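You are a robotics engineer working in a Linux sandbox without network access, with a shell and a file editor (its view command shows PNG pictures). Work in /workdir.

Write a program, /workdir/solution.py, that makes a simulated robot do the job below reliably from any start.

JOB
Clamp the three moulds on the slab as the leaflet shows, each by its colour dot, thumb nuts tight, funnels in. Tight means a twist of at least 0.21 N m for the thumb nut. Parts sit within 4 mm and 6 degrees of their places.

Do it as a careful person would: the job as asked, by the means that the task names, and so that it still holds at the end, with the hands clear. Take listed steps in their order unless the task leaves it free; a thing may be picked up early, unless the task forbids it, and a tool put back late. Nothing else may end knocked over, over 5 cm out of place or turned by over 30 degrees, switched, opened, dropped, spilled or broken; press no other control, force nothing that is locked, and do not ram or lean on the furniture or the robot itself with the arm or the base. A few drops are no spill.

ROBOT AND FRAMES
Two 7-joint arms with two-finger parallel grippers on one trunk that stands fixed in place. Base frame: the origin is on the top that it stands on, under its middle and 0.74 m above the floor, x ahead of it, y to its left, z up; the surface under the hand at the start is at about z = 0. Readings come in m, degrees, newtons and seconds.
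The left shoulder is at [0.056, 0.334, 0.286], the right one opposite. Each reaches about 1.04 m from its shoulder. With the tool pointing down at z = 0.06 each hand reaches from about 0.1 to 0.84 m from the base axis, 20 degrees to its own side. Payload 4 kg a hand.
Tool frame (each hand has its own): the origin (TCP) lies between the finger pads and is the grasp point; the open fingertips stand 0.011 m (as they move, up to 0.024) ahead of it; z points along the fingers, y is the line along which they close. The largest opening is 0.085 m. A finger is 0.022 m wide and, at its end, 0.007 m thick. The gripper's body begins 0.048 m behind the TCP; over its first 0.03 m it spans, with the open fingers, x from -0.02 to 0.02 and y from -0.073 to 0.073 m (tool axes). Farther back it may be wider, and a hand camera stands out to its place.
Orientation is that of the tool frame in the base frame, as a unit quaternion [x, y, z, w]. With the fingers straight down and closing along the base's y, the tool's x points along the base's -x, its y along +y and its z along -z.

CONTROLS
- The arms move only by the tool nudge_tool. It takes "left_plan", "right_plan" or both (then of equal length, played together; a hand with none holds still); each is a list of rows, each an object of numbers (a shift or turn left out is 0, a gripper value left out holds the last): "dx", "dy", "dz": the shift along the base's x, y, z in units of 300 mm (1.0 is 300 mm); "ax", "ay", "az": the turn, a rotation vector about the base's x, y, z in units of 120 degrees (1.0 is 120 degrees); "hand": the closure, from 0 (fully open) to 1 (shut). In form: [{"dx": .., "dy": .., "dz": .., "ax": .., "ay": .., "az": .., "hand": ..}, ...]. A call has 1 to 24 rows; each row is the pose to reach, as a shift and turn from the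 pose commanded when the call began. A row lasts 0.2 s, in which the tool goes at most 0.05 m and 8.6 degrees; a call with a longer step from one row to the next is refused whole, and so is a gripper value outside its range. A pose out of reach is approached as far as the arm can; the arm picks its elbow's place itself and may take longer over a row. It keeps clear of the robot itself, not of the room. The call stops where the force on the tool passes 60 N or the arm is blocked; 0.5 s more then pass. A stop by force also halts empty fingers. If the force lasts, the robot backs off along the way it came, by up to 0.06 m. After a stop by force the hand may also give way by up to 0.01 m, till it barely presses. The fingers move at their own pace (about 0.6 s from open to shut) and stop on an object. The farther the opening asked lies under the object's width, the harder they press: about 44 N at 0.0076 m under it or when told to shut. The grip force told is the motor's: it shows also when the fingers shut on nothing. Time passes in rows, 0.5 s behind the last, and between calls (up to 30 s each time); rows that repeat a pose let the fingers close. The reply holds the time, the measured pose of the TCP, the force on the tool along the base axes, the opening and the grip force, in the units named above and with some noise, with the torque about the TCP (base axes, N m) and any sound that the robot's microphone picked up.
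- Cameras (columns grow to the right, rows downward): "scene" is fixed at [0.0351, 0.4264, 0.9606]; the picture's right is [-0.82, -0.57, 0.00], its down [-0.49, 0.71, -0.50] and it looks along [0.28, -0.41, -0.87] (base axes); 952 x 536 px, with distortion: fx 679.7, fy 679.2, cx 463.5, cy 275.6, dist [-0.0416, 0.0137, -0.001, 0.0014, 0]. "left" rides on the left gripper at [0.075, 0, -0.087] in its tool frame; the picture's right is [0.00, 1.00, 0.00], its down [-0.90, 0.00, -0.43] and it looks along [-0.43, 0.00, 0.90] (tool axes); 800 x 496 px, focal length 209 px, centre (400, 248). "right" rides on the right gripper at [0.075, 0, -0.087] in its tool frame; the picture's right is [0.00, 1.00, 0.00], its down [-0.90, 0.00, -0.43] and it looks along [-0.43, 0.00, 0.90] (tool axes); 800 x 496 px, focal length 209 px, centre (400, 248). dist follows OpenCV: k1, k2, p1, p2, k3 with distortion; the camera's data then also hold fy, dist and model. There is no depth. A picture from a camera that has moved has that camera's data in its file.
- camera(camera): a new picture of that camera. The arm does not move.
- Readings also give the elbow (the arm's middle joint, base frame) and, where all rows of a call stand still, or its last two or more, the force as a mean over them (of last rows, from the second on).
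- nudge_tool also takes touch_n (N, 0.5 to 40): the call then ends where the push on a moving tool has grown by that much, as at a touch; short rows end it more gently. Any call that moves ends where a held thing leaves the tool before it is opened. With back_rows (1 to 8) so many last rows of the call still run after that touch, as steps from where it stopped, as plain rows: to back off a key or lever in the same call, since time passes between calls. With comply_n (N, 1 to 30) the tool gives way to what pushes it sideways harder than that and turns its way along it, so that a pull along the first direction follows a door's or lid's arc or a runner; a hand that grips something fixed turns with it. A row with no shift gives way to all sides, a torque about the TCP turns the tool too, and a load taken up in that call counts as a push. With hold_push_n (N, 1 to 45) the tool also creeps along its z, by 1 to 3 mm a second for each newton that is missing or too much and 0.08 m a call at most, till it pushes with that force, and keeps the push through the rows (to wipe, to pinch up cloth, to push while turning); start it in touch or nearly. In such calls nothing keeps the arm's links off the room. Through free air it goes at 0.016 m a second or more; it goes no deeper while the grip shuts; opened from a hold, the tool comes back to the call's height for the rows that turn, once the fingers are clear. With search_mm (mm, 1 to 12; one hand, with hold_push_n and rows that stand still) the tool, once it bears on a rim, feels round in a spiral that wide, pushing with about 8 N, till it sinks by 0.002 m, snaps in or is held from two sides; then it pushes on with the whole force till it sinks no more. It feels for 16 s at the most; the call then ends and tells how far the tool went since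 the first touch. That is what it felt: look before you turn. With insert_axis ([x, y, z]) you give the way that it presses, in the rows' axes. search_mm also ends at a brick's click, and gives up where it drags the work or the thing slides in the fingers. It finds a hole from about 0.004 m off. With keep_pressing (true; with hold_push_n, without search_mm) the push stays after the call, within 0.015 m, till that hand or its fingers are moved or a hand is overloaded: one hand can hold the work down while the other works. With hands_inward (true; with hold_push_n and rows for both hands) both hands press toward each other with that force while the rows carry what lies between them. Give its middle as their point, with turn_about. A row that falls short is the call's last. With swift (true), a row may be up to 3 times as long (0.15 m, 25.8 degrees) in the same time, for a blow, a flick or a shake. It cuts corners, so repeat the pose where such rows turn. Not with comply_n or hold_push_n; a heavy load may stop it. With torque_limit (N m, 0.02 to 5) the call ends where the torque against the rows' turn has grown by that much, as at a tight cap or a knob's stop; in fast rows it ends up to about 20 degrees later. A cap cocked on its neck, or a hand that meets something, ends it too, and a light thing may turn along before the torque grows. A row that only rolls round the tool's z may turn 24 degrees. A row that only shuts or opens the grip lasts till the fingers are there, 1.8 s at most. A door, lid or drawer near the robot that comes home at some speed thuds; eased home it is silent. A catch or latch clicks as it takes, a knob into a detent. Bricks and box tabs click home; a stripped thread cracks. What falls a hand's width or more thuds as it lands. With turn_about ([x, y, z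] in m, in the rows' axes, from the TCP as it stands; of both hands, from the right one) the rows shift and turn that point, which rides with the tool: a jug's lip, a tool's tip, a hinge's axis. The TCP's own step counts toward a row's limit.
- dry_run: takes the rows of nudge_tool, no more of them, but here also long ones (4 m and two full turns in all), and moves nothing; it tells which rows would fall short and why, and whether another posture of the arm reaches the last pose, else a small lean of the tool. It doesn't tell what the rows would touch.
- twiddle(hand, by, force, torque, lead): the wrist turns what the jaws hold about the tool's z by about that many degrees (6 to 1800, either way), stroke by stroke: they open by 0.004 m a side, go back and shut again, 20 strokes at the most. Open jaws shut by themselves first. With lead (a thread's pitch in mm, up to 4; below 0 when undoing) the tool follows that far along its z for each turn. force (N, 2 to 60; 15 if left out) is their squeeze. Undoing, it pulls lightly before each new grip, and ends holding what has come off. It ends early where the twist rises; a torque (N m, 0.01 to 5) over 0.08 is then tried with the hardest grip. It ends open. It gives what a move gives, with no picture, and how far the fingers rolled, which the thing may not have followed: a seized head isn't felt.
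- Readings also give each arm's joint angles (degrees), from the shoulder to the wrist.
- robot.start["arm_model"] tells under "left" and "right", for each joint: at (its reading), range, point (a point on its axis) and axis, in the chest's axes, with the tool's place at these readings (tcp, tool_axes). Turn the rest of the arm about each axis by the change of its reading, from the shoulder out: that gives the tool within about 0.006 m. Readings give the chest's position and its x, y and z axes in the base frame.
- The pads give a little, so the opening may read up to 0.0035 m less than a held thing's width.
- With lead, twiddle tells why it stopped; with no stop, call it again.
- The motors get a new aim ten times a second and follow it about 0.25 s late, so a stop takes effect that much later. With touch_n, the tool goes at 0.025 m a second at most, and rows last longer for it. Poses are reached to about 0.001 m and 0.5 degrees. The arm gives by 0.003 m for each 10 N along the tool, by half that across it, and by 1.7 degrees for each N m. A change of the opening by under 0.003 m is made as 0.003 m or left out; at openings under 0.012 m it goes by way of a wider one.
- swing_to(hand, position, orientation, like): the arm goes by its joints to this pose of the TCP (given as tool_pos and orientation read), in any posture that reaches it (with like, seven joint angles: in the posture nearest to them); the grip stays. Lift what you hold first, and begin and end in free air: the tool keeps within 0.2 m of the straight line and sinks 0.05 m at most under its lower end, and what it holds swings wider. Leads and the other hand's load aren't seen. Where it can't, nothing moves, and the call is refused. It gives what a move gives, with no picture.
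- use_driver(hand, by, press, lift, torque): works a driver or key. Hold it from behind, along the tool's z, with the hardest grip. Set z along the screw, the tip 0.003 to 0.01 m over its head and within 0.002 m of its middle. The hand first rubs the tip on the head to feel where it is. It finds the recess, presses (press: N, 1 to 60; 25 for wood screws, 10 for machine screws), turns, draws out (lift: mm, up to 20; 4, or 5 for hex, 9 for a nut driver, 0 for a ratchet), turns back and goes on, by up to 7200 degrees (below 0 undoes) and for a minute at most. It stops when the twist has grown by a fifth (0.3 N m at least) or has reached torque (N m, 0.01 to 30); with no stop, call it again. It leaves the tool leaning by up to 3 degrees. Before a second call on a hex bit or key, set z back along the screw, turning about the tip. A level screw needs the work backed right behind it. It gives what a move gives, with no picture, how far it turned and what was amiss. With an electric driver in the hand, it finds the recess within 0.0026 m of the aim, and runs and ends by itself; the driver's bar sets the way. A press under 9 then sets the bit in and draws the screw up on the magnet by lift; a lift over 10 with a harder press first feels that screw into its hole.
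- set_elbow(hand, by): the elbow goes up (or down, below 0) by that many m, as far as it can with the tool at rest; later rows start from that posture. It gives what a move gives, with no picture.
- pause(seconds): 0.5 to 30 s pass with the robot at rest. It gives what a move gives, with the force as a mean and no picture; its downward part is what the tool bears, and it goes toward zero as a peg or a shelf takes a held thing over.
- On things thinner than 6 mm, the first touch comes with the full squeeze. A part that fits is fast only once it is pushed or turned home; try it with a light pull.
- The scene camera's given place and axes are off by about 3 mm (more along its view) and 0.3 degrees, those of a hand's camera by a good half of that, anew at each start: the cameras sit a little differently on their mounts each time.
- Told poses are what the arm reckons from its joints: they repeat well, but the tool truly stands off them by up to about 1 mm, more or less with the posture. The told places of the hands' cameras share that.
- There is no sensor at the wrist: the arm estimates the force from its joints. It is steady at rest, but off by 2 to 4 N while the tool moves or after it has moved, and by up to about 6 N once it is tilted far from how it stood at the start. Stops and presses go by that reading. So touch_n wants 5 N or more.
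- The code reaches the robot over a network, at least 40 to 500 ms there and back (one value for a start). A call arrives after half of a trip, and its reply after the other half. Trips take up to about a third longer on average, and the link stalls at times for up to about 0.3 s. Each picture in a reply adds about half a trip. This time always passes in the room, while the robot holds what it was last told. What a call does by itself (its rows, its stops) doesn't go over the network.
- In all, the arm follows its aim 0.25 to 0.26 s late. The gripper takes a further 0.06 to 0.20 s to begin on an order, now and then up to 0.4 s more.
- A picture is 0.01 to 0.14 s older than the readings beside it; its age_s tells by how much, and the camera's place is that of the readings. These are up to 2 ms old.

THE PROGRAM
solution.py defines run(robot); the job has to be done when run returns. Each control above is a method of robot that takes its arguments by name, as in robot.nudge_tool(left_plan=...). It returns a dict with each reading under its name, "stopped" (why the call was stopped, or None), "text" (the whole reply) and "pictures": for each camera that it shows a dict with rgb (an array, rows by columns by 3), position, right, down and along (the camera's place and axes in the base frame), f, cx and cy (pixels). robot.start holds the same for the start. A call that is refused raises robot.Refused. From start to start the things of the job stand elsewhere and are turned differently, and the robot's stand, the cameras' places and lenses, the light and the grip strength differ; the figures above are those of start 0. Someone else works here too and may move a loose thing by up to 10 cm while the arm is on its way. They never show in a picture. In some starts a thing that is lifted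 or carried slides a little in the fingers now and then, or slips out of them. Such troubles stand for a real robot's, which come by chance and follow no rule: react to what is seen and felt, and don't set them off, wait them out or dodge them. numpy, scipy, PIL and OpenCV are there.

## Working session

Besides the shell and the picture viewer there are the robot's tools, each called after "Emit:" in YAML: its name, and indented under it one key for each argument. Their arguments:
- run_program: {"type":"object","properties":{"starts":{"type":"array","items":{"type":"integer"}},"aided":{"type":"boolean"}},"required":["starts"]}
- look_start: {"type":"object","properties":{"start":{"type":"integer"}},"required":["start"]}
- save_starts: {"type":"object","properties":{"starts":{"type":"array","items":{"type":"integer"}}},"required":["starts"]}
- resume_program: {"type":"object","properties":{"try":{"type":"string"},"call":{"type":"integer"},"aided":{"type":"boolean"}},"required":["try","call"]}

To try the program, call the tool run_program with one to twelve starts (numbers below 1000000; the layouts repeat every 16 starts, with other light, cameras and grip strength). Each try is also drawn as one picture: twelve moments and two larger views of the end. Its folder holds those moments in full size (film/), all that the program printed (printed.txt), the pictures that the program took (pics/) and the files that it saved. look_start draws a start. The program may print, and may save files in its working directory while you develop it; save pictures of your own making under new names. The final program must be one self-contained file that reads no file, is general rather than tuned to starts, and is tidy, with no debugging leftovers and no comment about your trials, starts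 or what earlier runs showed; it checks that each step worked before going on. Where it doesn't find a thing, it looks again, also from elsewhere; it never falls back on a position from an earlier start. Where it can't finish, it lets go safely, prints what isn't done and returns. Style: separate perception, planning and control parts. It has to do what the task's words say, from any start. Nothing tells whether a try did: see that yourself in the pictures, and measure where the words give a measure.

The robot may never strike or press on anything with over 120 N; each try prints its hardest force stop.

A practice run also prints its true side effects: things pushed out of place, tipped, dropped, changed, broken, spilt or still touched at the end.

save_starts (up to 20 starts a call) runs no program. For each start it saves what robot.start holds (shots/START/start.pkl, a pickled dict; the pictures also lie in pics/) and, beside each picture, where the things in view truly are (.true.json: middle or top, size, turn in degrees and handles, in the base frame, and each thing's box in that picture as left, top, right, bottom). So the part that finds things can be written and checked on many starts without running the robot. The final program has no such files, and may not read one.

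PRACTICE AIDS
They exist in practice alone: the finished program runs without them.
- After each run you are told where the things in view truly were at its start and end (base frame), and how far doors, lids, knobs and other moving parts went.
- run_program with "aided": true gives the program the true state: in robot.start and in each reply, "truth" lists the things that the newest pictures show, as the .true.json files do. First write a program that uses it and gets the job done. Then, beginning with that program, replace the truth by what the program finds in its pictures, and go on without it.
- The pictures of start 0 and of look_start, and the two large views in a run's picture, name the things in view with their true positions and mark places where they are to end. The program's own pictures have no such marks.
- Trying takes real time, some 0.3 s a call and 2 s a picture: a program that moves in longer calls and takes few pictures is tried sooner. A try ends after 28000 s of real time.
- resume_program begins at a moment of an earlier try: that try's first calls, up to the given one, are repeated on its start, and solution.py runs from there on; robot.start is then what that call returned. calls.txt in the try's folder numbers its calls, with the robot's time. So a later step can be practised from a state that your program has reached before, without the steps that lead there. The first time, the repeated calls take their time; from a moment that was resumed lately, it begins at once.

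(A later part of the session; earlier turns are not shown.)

```bash
cd /workdir; ls; wc -l src/*.py dev/*.py; ls runs | tail -30; cat dev/inject.py
```

```text
__pycache__
build.sh
dev
pics
runs
shots
solution.py
src
start0
    14 src/00_header.py
   162 src/10_geometry.py
   323 src/20_parts.py
   202 src/30_perception.py
   315 src/35_detection.py
   147 src/36_fallen.py
   209 src/38_bench.py
   231 src/40_planning.py
   289 src/45_transfers.py
   149 src/50_control.py
   443 src/60_skills.py
   105 src/70_job.py
    26 dev/basic.py
    74 dev/collect.py
     3 dev/data.py
    32 dev/drops.py
    22 dev/exp1.py
    53 dev/hooks.py
    40 dev/inject.py
    41 dev/kin0.py
    36 dev/lib.py
    14 dev/lint.py
    69 dev/measure.py
    19 dev/rect.py
    17 dev/sets.py
   122 dev/shapes_dev.py
    18 dev/table.py
     9 dev/tile.py
     7 dev/truth.py
  3191 total
018_start219
018_start220
018_start222
018_start223
019_start219
020_start219
021_start225
021_start227
021_start229
021_start231
021_start233
021_start234
021_start235
021_start236
021_start237
021_start239
021_start245
021_start251
022_start260
022_start261
022_start262
022_start263
022_start264
022_start265
022_start266
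022_start267
022_start268
022_start269
022_start270
022_start271

# practice only: leave parts badly, from touching height, to exercise the recovery
_inj={'rng':None,'done':set(),'rolled':False}
def _rng(f):
    if _inj['rng'] is None: _inj['rng']=np.random.default_rng(int(f.arms['left'].link.robot.start['pictures']['scene']['rgb'].sum()))
    return _inj['rng']
def _truth(f,tag):
    T=f.arms['left'].link.readings.get('truth')
    if T: LOG('TRUTH',tag)
def _misplace(self,arm):
    t=self.held; seat=self.transfer.seat; rng=_rng(self); key=(t.name,round(seat.places[0][0,3],3))
    if not seat.anchor or seat.anchor.kind=='holder' or key in _inj['done']: return
    _inj['done'].add(key)
    if rng.random()>{'frame':.5,'block':.35,'cover':.45,'bar':.6,'nut':.25,'funnel':.25}[t.kind]: return
    goal=self.line_up(arm,seat.depth+0.005); mode=rng.random()
    r=0 if mode<0.3 else rng.uniform(0.002,0.014); a=rng.uniform(0,6.28); yaw=0 if mode<0.3 else rng.uniform(-1,1)*(4 if t.kind in LONG else 25)
    LOG('INJECT',t.name,round(r*1e3,1),round(yaw))
    arm.nudge([r*np.cos(a),r*np.sin(a),0],[0,0,yaw]); arm.lower(goal[2,3]+(0.002 if t.kind not in ROUND else -0.002),0.001)
    arm.set_opening(arm.opening+0.012); arm.nudge(0.045*Z); arm.set_opening(0.0)
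    raise Trouble('injected slip')
_put,_screw=Fitter.put,Fitter.screw_on
def _put2(self,arm): _misplace(self,arm); _put(self,arm)
def _screw2(self,arm): _misplace(self,arm); _screw(self,arm)
Fitter.put,Fitter.screw_on=_put2,_screw2
_work2=work_on
def work_on(fitter,kind,colour,seat):
    if kind=='frame' and not _inj['rolled'] and fitter.bench.one('frame'):
        _inj['rolled']=True; t=fitter.bench.one('frame'); rng=_rng(fitter); u=rng.random()
        for rests in ([RESTS['frame'][1:3]] if u<0.7 else [])+([RESTS['frame'][3:]] if u<0.2 else []):
            P=fitter.planner(t); tr=None
            for rest in rests:
                rest=resting('frame',rest); takes=P.takes(Seat(None,[rest]))
                for spot in itertools.islice(P.free_spots(rest,t.pose),30) if takes and not tr else ():
                    if tr:=P.routable(P.transfers(t.pose,Seat(None,[spot]),takes)[:2]): break
            LOG('INJECT roll',bool(tr))
            if not tr: break
            fitter.carry_out(t,tr)
            if t not in fitter.bench.things: return
        if u<0.7: fitter.bench.lose(t); return
    return _work2(fitter,kind,colour,seat)
```

```bash
cd /workdir; cat src/00_header.py src/10_geometry.py src/20_parts.py
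```

```text
"""Clamp three moulds on the slab: frame, blocks, covers, bar, thumb nuts, funnels."""

import copy
import itertools
from contextlib import suppress
from dataclasses import dataclass, field, replace
from functools import cached_property

import cv2
import numpy as np
from scipy import ndimage
from scipy.sparse.csgraph import shortest_path
from scipy.spatial.transform import Rotation

# ============================================================================
# Geometry: poses are 4 x 4 matrices, lengths are metres, angles are degrees
# ============================================================================

X, Y, Z = np.eye(3)


def pose(position=(0, 0, 0), rotation=np.eye(3)):
    matrix = np.eye(4)
    matrix[:3, :3], matrix[:3, 3] = rotation, position
    return matrix


def shift(x=0.0, y=0.0, z=0.0):
    return pose((x, y, z))


def turn(axis, degrees):
    return pose(rotation=Rotation.from_rotvec(np.radians(degrees) * unit(axis)).as_matrix())


def unit(vector):
    vector = np.asarray(vector, float)
    return vector / np.maximum(np.linalg.norm(vector, axis=-1, keepdims=True), 1e-12)


def inverse(matrix):
    return pose(-matrix[:3, :3].T @ matrix[:3, 3], matrix[:3, :3].T)


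def apply(matrix, points):
    return np.asarray(points, float) @ matrix[:3, :3].T + matrix[:3, 3]


def twist(step):
    """The pose for six numbers: a shift and a rotation vector in radians."""
    return pose(step[:3], Rotation.from_rotvec(step[3:]).as_matrix())


def difference(start, end):
    """The shift and the rotation vector (degrees) from one pose to another, in base axes."""
    rotation = Rotation.from_matrix(end[:3, :3] @ start[:3, :3].T)
    return end[:3, 3] - start[:3, 3], rotation.as_rotvec(degrees=True)


def between(start, end, share):
    offset, rotation = difference(start, end)
    turned = Rotation.from_rotvec(share * rotation, degrees=True).as_matrix()
    return pose(start[:3, 3] + share * offset, turned @ start[:3, :3])


def distance(first, second):
    return float(np.linalg.norm(first[:3, 3] - second[:3, 3]))


def angle(first, second):
    return float(np.degrees(np.arccos(np.clip(unit(first) @ unit(second), -1, 1))))


def yaw_of(matrix):
    return float(np.degrees(np.arctan2(matrix[1, 0], matrix[0, 0])))


def tilt_of(matrix):
    return angle(matrix[:3, 2], Z)


def along(axis, position=(0, 0, 0)):
    """A pose whose z lies on the given axis, reached from upright by the shortest turn."""
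    hinge = np.cross(Z, axis)
    return pose(position) @ turn(hinge if np.linalg.norm(hinge) > 1e-9 else X, angle(Z, axis))


def turns_of(place, count):
    return [place @ turn(Z, yaw) for yaw in np.arange(count) * 360 / count]


DOWN = turn(Y, 180)


class Solid:
    """A box, or a cylinder along its z, used for hiding and for clearance."""

    def __init__(self, place, half, is_round=False):
        self.place, self.half, self.is_round = place, np.asarray(half, float), is_round

    @classmethod
    def box(cls, xs, ys, zs):
        spans = np.array([xs, ys, zs], float)
        return cls(pose(spans.mean(1)), np.abs(spans[:, 1] - spans[:, 0]) / 2)

    @classmethod
    def rod(cls, start, end, radius):
        start, end = np.array(start, float), np.array(end, float)
        half = (radius, radius, np.linalg.norm(end - start) / 2)
        return cls(along(end - start, (start + end) / 2), half, True)

    def moved(self, matrix):
        return Solid(matrix @ self.place, self.half, self.is_round)

    def local(self, points):
        return (points - self.place[:3, 3]) @ self.place[:3, :3]

    def gap(self, points):
        """The signed distance of points from the surface."""
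        local = np.abs(self.local(points))
        if self.is_round:
            over = np.stack([np.hypot(local[..., 0], local[..., 1]), local[..., 2]], -1) - self.half[1:]
        else:
            over = local - self.half
        return np.linalg.norm(np.maximum(over, 0), axis=-1) + np.minimum(over.max(-1), 0)

    def hides(self, eye, points, grow=0.0):
        """Whether the solid, grown by a margin, lies between the eye and each point."""
        start, half = self.local(eye), self.half + grow
        ray = self.local(points) - start
        ray[np.abs(ray) < 1e-9] = 1e-9
        first, second = (-half - start) / ray, (half - start) / ray
        enter, leave = np.minimum(first, second), np.maximum(first, second)
        if self.is_round:
            square = (ray[:, :2] ** 2).sum(1)
            middle = -(ray[:, :2] @ start[:2]) / square
            reach = middle ** 2 - (start[:2] @ start[:2] - half[0] ** 2) / square
            reach = np.sign(reach) * np.sqrt(np.abs(reach))
            enter[:, :2], leave[:, :2] = (middle - reach)[:, None], (middle + reach)[:, None]
        return np.maximum(enter.max(1), 0) < np.minimum(leave.min(1), 1)

    def corners(self):
        if self.is_round:
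            ring = circle(1.0, 12)[:, :2]
            points = [(x, y, z) for x, y in ring for z in (-1, 1)]
        else:
            points = list(itertools.product((-1, 1), repeat=3))
        return apply(self.place, np.array(points) * self.half)

    def surface(self, spacing):
        """Rows of a point on the surface and its outward normal, which is as long as its patch is large."""
        def cuts(half):
            count = int(np.clip(round(2 * half / spacing), 1, 24))
            return (2 * np.arange(count) + 1 - count) * half / count

        rows = []
        if self.is_round:
            (radius, _, half), ring = self.half, circle(1.0, 14)
            for z in cuts(half):
                rows.append(np.hstack([radius * ring + z * Z, ring * 4 * np.pi * radius * half / len(cuts(half)) / 14]))
            for side, share in itertools.product((-1, 1), (0.5, 0.87)):
                rows.append(np.hstack([share * radius * ring + side * half * Z, np.tile(side * np.pi * radius ** 2 / 28 * Z, (14, 1))]))
        for axis, side in itertools.product(range(3), () if self.is_round else (-1, 1)):
            lines = [[side * half] if index == axis else cuts(half) for index, half in enumerate(self.half)]
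            points = np.array(list(itertools.product(*lines)))
            area = 4 * self.half.prod() / self.half[axis] / len(points)
            rows.append(np.hstack([points, np.tile(side * area * np.eye(3)[axis], (len(points), 1))]))
        rows = np.vstack(rows)
        return np.hstack([apply(self.place, rows[:, :3]), rows[:, 3:] @ self.place[:3, :3].T])


def circle(radius, count):
    turns = np.linspace(0, 2 * np.pi, count, endpoint=False)
    return radius * np.stack([np.cos(turns), np.sin(turns), 0 * turns], 1)


# ============================================================================
# The parts and the robot's body
# ============================================================================

COLOURS = ("pink", "blue", "yellow")
SLAB_TOP, FRAME_FOOT, STUD_TOP, STUD_X = 0.0203, 0.022, 0.090, 0.122
PITCH = 0.060  # between pockets, dots and funnel holes
STATIONS = (-PITCH, 0.0, PITCH)
DOT_Y = -0.041
RAIL, POST, POST_WIDTH, RIB = 0.012, 0.046, 0.0262, 0.0088  # of the frame
BLOCK, PIN, COVER, BAR, HOLDER = 0.0237, 0.006, 0.022, 0.012, 0.027
BAR_TOP = FRAME_FOOT + POST + BAR
NUT, SPOUT, FUNNEL = 0.017, 0.016, 0.044
LEAD, THREAD = 0.00125, 0.0076  # how far a nut goes down in one turn, and in all
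LEAFLET_BOARD = shift(y=-0.096) @ turn(X, 60)
SILHOUETTE, MARK, MOUTH = range(3)  # sorts of edge: of the body, on a face, and on a face with shade beyond it


def span(length, middle=0.0):
    return middle - length / 2, middle + length / 2


class Shape:
    """A part's rigid form: its sharp edges, its turned profiles and the solids that fill it."""

    def __init__(self, size):
        self.size = np.array(size)
        self.solids, self.profiles = [], []
        self.edges = np.zeros((0, 13))  # point, tangent, both faces' normals, sort

    def add_edge(self, points, tangents, first, second, sort=SILHOUETTE):
        columns = np.broadcast_arrays(points, tangents, first, second)
        self.edges = np.vstack([self.edges, np.column_stack([*columns, np.full(len(points), sort)])])

    def add_line(self, start, end, first, second):
        length = np.linalg.norm(end - start)
        shares = np.linspace(0.002 / length, 1 - 0.002 / length, int(np.clip(length / 0.003, 2, 50)))
        self.add_edge(start + shares[:, None] * (end - start), unit(end - start), first, second)

    def add_box(self, xs, ys, zs, hollow=False, footless=False):
        """The edges of a block or, if hollow, of a pocket that goes right through."""
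        spans = (xs, ys, zs)
        for axis, i, j in itertools.product(range(3), (0, 1), (0, 1)):
            if (hollow and axis == 2) or (footless and axis != 2 and j == 0):
                continue
            a, b = [other for other in range(3) if other != axis]
            ends = np.zeros((2, 3))
            ends[:, axis], ends[:, a], ends[:, b] = spans[axis], spans[a][i], spans[b][j]
            first = np.eye(3)[a] * (2 * i - 1) * (-1 if hollow else 1)
            self.add_line(*ends, first, np.eye(3)[b] * (2 * j - 1))

    def add_block(self, xs, ys, zs, footless=False):
        self.add_box(xs, ys, zs, footless=footless)
        self.solids.append(Solid.box(xs, ys, zs))

    def add_hole(self, centre, radius):
        ring = circle(1.0, 16)
        self.add_edge(np.array(centre) + radius * ring, np.cross(Z, ring), Z, -ring, MARK)

    @cached_property
    def surface(self):
        """Patches of the outer surface, as Solid.surface gives them."""
        rows = np.vstack([solid.surface(0.007) for solid in self.solids])
        just_outside = rows[:, :3] + 0.0005 * unit(rows[:, 3:])
        return rows[np.min([solid.gap(just_outside) for solid in self.solids], 0) > 0]

    @cached_property
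    def corners(self):
        return np.vstack([solid.corners() for solid in self.solids])

    def squeezed(self, axis, width):
        """The shape of a soft part that is pressed to a width along one of its axes."""
        scale, shape = np.where(np.arange(3) == axis, width / self.size, 1), copy.copy(self)
        shape.edges = np.hstack([self.edges[:, :3] * scale, self.edges[:, 3:]])
        shape.solids = [Solid(self.solids[0].place, self.solids[0].half * scale)] + self.solids[1:]
        return shape

    def outline(self, eye):
        """Rows of point, tangent, way out of the material and sort, as seen from the eye."""
        point, tangent, first, second, sort = np.split(self.edges, [3, 6, 9, 12], axis=1)
        view = unit(eye - point)
        facing_first, facing_second = (first * view).sum(1), (second * view).sum(1)
        shown = np.where(sort[:, 0] == SILHOUETTE, facing_first * facing_second < 0, facing_first > 0.2)
        rows = [np.hstack([point, tangent, second + first * (sort == SILHOUETTE), sort])[shown]]
        for profile, centre in self.profiles:
            rows += [flanks(low, high, centre, eye) for low, high in zip(profile, profile[1:])]
        rows = np.vstack(rows)
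        for solid in self.solids:
            rows = rows[~solid.hides(eye, rows[:, :3], -0.0003)]
        return rows


class FunnelShape(Shape):
    def outline(self, eye):
        """The outline with the shaded mouth and drain where they show; blur widens the rim and the drain."""
        rows, blur = [super().outline(eye)], 0.0055 * np.linalg.norm(eye)
        for height, radius, count, slant in ((FUNNEL, 0.0171 - np.hypot(0.001, blur), 36, 78), (0.0185, np.hypot(0.002, blur), 12, 27)):
            if angle(eye - height * Z, Z) < slant:
                ring = circle(1.0, count)
                rows.append(np.column_stack([height * Z + radius * ring, np.cross(Z, ring), -ring, np.full(count, MOUTH)]))
        return np.vstack(rows)


def flanks(low, high, centre, eye):
    """The two lines along which the eye grazes a cone, given by (radius, height) at both ends."""
    (outward, upward), offset = unit([high[1] - low[1], low[0] - high[0]]), eye - centre
    count = min(int(np.linalg.norm(high - low) / 0.002), 12)
    if outward < 0.1 or count < 2:
        return np.zeros((0, 10))
    cosine = (low[0] - upward * (offset[2] - low[1]) / outward) / max(np.hypot(*offset[:2]), 1e-6)
    if abs(cosine) > 0.98:
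        return np.zeros((0, 10))
    rows = []
    for side in (-1, 1):
        bearing = np.arctan2(offset[1], offset[0]) + side * np.arccos(cosine)
        radial = np.array([np.cos(bearing), np.sin(bearing), 0])
        start, end = (centre + radius * radial + height * Z for radius, height in (low, high))
        rest = np.r_[unit(end - start), outward * radial + upward * Z, SILHOUETTE]
        rows += [np.r_[start + share * (end - start), rest] for share in np.linspace(0.1, 0.9, count)]
    return np.array(rows)


def slab_shape():
    shape = Shape((0.310, 0.110, SLAB_TOP))
    shape.add_block(span(0.310), span(0.110), (0, SLAB_TOP))
    for x in STATIONS:
        shape.add_hole((x, DOT_Y, SLAB_TOP), 0.0079)
    for x in (-STUD_X, STUD_X):
        shape.solids.append(Solid.rod((x, 0, SLAB_TOP), (x, 0, STUD_TOP), 0.004))
    return shape


def frame_shape():
    shape = Shape((0.276, 0.054, POST))
    length, width = PITCH - RIB, 0.0432  # of a pocket
    shape.add_box(span(0.276), span(0.0542), (0, RAIL))
    for x in STATIONS:
        shape.add_box(span(length, x), span(width), (0, RAIL), hollow=True)
    for side in (-1, 1):
        shape.add_block(span(POST_WIDTH, side * STUD_X), span(0.0321), (RAIL, POST), footless=True)
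        shape.add_hole((side * STUD_X, 0, POST), 0.0044)
        shape.solids += [
            Solid.box(span(0.276), (side * width / 2, side * 0.027), (0, RAIL)),
            Solid.box(span(RIB, side * PITCH / 2), span(0.054), (0, RAIL)),
            Solid.box((side * (PITCH + length / 2), side * 0.138), span(0.054), (0, RAIL))]
    return shape


def plank_shape(length, width, height, holes=(), radius=0.0):
    shape = Shape((length, width, height))
    shape.add_block(span(length), span(width), (0, height))
    for x in holes:
        shape.add_hole((x, 0, height), radius)
    return shape


def block_shape():
    shape = plank_shape(0.0502, 0.0422, BLOCK)
    for side in (-1, 1):
        foot = np.array([side * 0.0185, side * 0.0145, BLOCK])
        shape.solids.append(Solid.rod(foot, foot + PIN * Z, 0.003))
    return shape


def nut_shape():
    shape = Shape((0.031, 0.0285, NUT))
    ring = circle(1.0, 48)
    ring *= 0.0148 + 0.0011 * np.cos(6 * np.arctan2(ring[:, 1:2], ring[:, :1]))
    tangents = unit(np.roll(ring, -1, 0) - np.roll(ring, 1, 0))
    for height, facing in ((0.0048, -Z), (NUT, Z)):
        shape.add_edge(ring + height * Z, tangents, facing, np.cross(tangents, Z))
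    shape.add_hole((0, 0, NUT), 0.0042)
    shape.solids += [Solid.rod((0, 0, 0.0048), (0, 0, NUT), 0.0137), Solid.rod((0, 0, 0), (0, 0, 0.0048), 0.008)]
    return shape


def funnel_shape():
    shape = FunnelShape((0.036, 0.036, FUNNEL))
    profile = np.array([(0.0042, 0), (0.0042, SPOUT), (0.009, SPOUT), (0.009, 0.018), (0.018, 0.032), (0.018, FUNNEL)])
    shape.profiles.append((profile, np.zeros(3)))
    for before, corner, after, count in (((0, 0), *profile[:2], 10), (*profile[1:4], 20),
                                         (*profile[3:6], 40), (*profile[4:6], (0, FUNNEL), 40)):
        ring = circle(1.0, count)
        normals = [unit((b[1] - a[1]) * ring + (a[0] - b[0]) * Z) for a, b in ((before, corner), (corner, after))]
        shape.add_edge(corner[0] * ring + corner[1] * Z, np.cross(Z, ring), *normals)
    shape.solids += [Solid.rod((0, 0, low), (0, 0, high), radius) for low, high, radius in (
        (0, SPOUT, 0.0042), (SPOUT, 0.025, 0.009), (0.025, 0.032, 0.0135), (0.032, FUNNEL, 0.018))]
    return shape


def leaflet_shape():
    """A board that leans back on its stand; it faces the way of -y."""
    shape = Shape((0.420, 0.193, 0.265))
    corners = apply(LEAFLET_BOARD, [(-0.21, 0, 0), (0.21, 0, 0), (0.21, 0.305, 0), (-0.21, 0.305, 0)])
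    for start, end in zip(corners, np.roll(corners, -1, 0)):
        shape.add_line(start, end, LEAFLET_BOARD[:3, 2], unit((start + end) / 2 - corners.mean(0)))
    shape.edges[:, -1] = MARK
    shape.solids += [Solid.box(span(0.420), (0, 0.305), (-0.006, 0)).moved(LEAFLET_BOARD),
                     Solid.box(span(0.420), span(0.193), (0, 0.004)), Solid.box(span(0.36), (-0.01, 0.03), (0, 0.14))]
    return shape


SHAPES = {
    "slab": slab_shape(),
    "frame": frame_shape(),
    "block": block_shape(),
    "cover": plank_shape(0.0501, 0.0421, COVER, (0,), 0.007),
    "bar": plank_shape(0.276, 0.0322, BAR, STATIONS + (-STUD_X, STUD_X), 0.0046),
    "holder": plank_shape(0.170, 0.0441, HOLDER, STATIONS, 0.0047),
    "nut": nut_shape(),
    "funnel": funnel_shape(),
    "leaflet": leaflet_shape(),
}


@dataclass(eq=False)
class Thing:
    """A part on the bench; the origin of its pose is the middle of its foot."""

    kind: str
    pose: np.ndarray
    colour: str = ""
    fitted: bool = False  # it is in its place in the assembly
    studied: bool = False  # its pose comes from close looks from several sides
    pressed: Shape | None = None  # its shape while the fingers deform it
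    shunned: tuple = ()  # the holds on it that have led to trouble

    @property
    def shape(self):
        return self.pressed or SHAPES[self.kind]

    @property
    def name(self):
        return f"{self.colour} {self.kind}".strip()

    @property
    def material(self):
        return self.colour or {"frame": "wood", "holder": "wood", "bar": "brown"}.get(self.kind, "grey")

    @property
    def middle(self):
        return apply(self.pose, self.shape.size[2] / 2 * Z)

    @property
    def corners(self):
        return apply(self.pose, self.shape.corners)

    def solids(self):
        return [solid.moved(self.pose) for solid in self.shape.solids]

    def bounds(self):
        return Solid(self.pose @ shift(z=self.shape.size[2] / 2), self.shape.size / 2, self.kind in ROUND)


LONG, SOFT, ROUND = ("frame", "bar"), ("block", "cover"), ("nut", "funnel")
LYING_TILT = 65.5  # of a funnel that rests on its spout and its cup
# The turns that give each part's ways to lie: upright, on a side, upside down.
RESTS = {kind: [np.eye(4)] for kind in SHAPES}
RESTS.update(dict.fromkeys(SOFT, [np.eye(4), turn(X, 90), turn(Y, 90), turn(X, 180)]))
RESTS.update(frame=[np.eye(4), turn(X, 108), turn(X, -108), turn(X, 180)], bar=[np.eye(4), turn(X, 90)],
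             nut=[np.eye(4), turn(Y, 90), turn(Y, 180)], funnel=[np.eye(4), turn(Y, LYING_TILT), turn(Y, 90), turn(Y, 180)])


def quarter_turns(place):
    """0 for a part that is about upright, 1 for one on its side and 2 for one that is upside down."""
    return round(tilt_of(place) / 90)


def resting(kind, rotation):
    """The pose of a part that is turned so and rests on the table with its middle over the origin."""
    shape = SHAPES[kind]
    place = rotation @ shift(z=-shape.size[2] / 2)
    return shift(z=-apply(place, shape.corners)[:, 2].min()) @ place


TRUNK = [Solid.rod((0, 0, 0), (0, 0, 0.055), 0.052), Solid.rod((0, 0, 0), (0, 0, 0.08), 0.04),
         Solid.box((-0.11, 0.08), span(0.065), (0.075, 0.115)), Solid.rod((0, 0, 0.1), (-0.16, 0, 0.72), 0.02),
         Solid.box((-0.19, -0.06), span(0.28), (0.72, 0.92))]
CAMERA_MOUNT = shift(0.075, 0, -0.087) @ turn(Y, -25.5) @ turn(Z, 90)
FULL_OPENING = 0.0853
FINGER_WIDTH = 0.022


def finger_reach(opening):
    """How far the fingertips stand ahead of the tool's origin; they swing on 57 mm links."""
    return -0.0325 + np.sqrt(0.0572 ** 2 - (opening / 2 - 0.005) ** 2)


def hand_balls(opening):
    """Rows of centre and radius, in the tool frame, that cover the gripper and its camera."""
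    tip, half = finger_reach(opening), opening / 2
    balls = [(0, y, -0.069, 0.022) for y in (-0.018, 0, 0.018)]
    balls += [(0, 0, z, 0.04) for z in (-0.12, -0.15, -0.19, -0.23, -0.27)]
    balls += [(0.079, 0, -0.098, 0.022), (0.05, 0, -0.113, 0.01), (-0.042, 0, -0.1, 0.024)]
    balls += [(0.058, y, -0.152, 0.024) for y in (-0.028, 0, 0.028)]
    for side in (-1, 1):
        for back, thickness in ((0.001, 0.007), (0.008, 0.010), (0.016, 0.011), (0.026, 0.011), (0.036, 0.011)):
            balls += [(x, side * (half + y), tip - back, 0.001)
                      for x in (-0.01, -0.0033, 0.0033, 0.01) for y in (0.001, thickness - 0.001)]
        knuckle = np.array([half + 0.009, tip - 0.049])
        for share in (0, 0.33, 0.67, 1):
            y, z = (1 - share) * knuckle + share * np.array([0.015, -0.075])
            balls += [(x, side * y, z, 0.011) for x in (-0.009, 0.009)]
            y, z = (1 - share) * (knuckle + [0.012, -0.003]) + share * np.array([0.064, -0.08])
            balls.append((0, side * y, z, 0.013))
    return np.array(balls)


def hand_solids(opening):
    """The parts of the gripper that stand in its camera's view, in the tool frame."""
    tip, half = finger_reach(opening), opening / 2
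    solids = [Solid.box(span(0.062), span(0.08), (-0.2, -0.065)), Solid.box(span(0.026), span(0.05), (-0.07, -0.048))]
    for side in (-1, 1):
        solids += [Solid.box(span(FINGER_WIDTH), (side * half, side * (half + 0.008)), (tip - 0.04, tip)),
                   Solid.box(span(0.016), (side * half, side * (half + 0.013)), (tip - 0.045, tip - 0.015))]
        knuckle = np.array([0, side * (half + 0.009), tip - 0.047])
        for start, end, width in ((knuckle, (0, side * 0.012, -0.08), 0.041),
                                  (knuckle + [0, side * 0.012, -0.002], (0, side * 0.066, -0.085), 0.03)):
            link = Solid.rod(start, end, 0.01)
            solids.append(Solid(link.place, (width / 2, 0.01, link.half[2] + 0.007)))
    return solids
```

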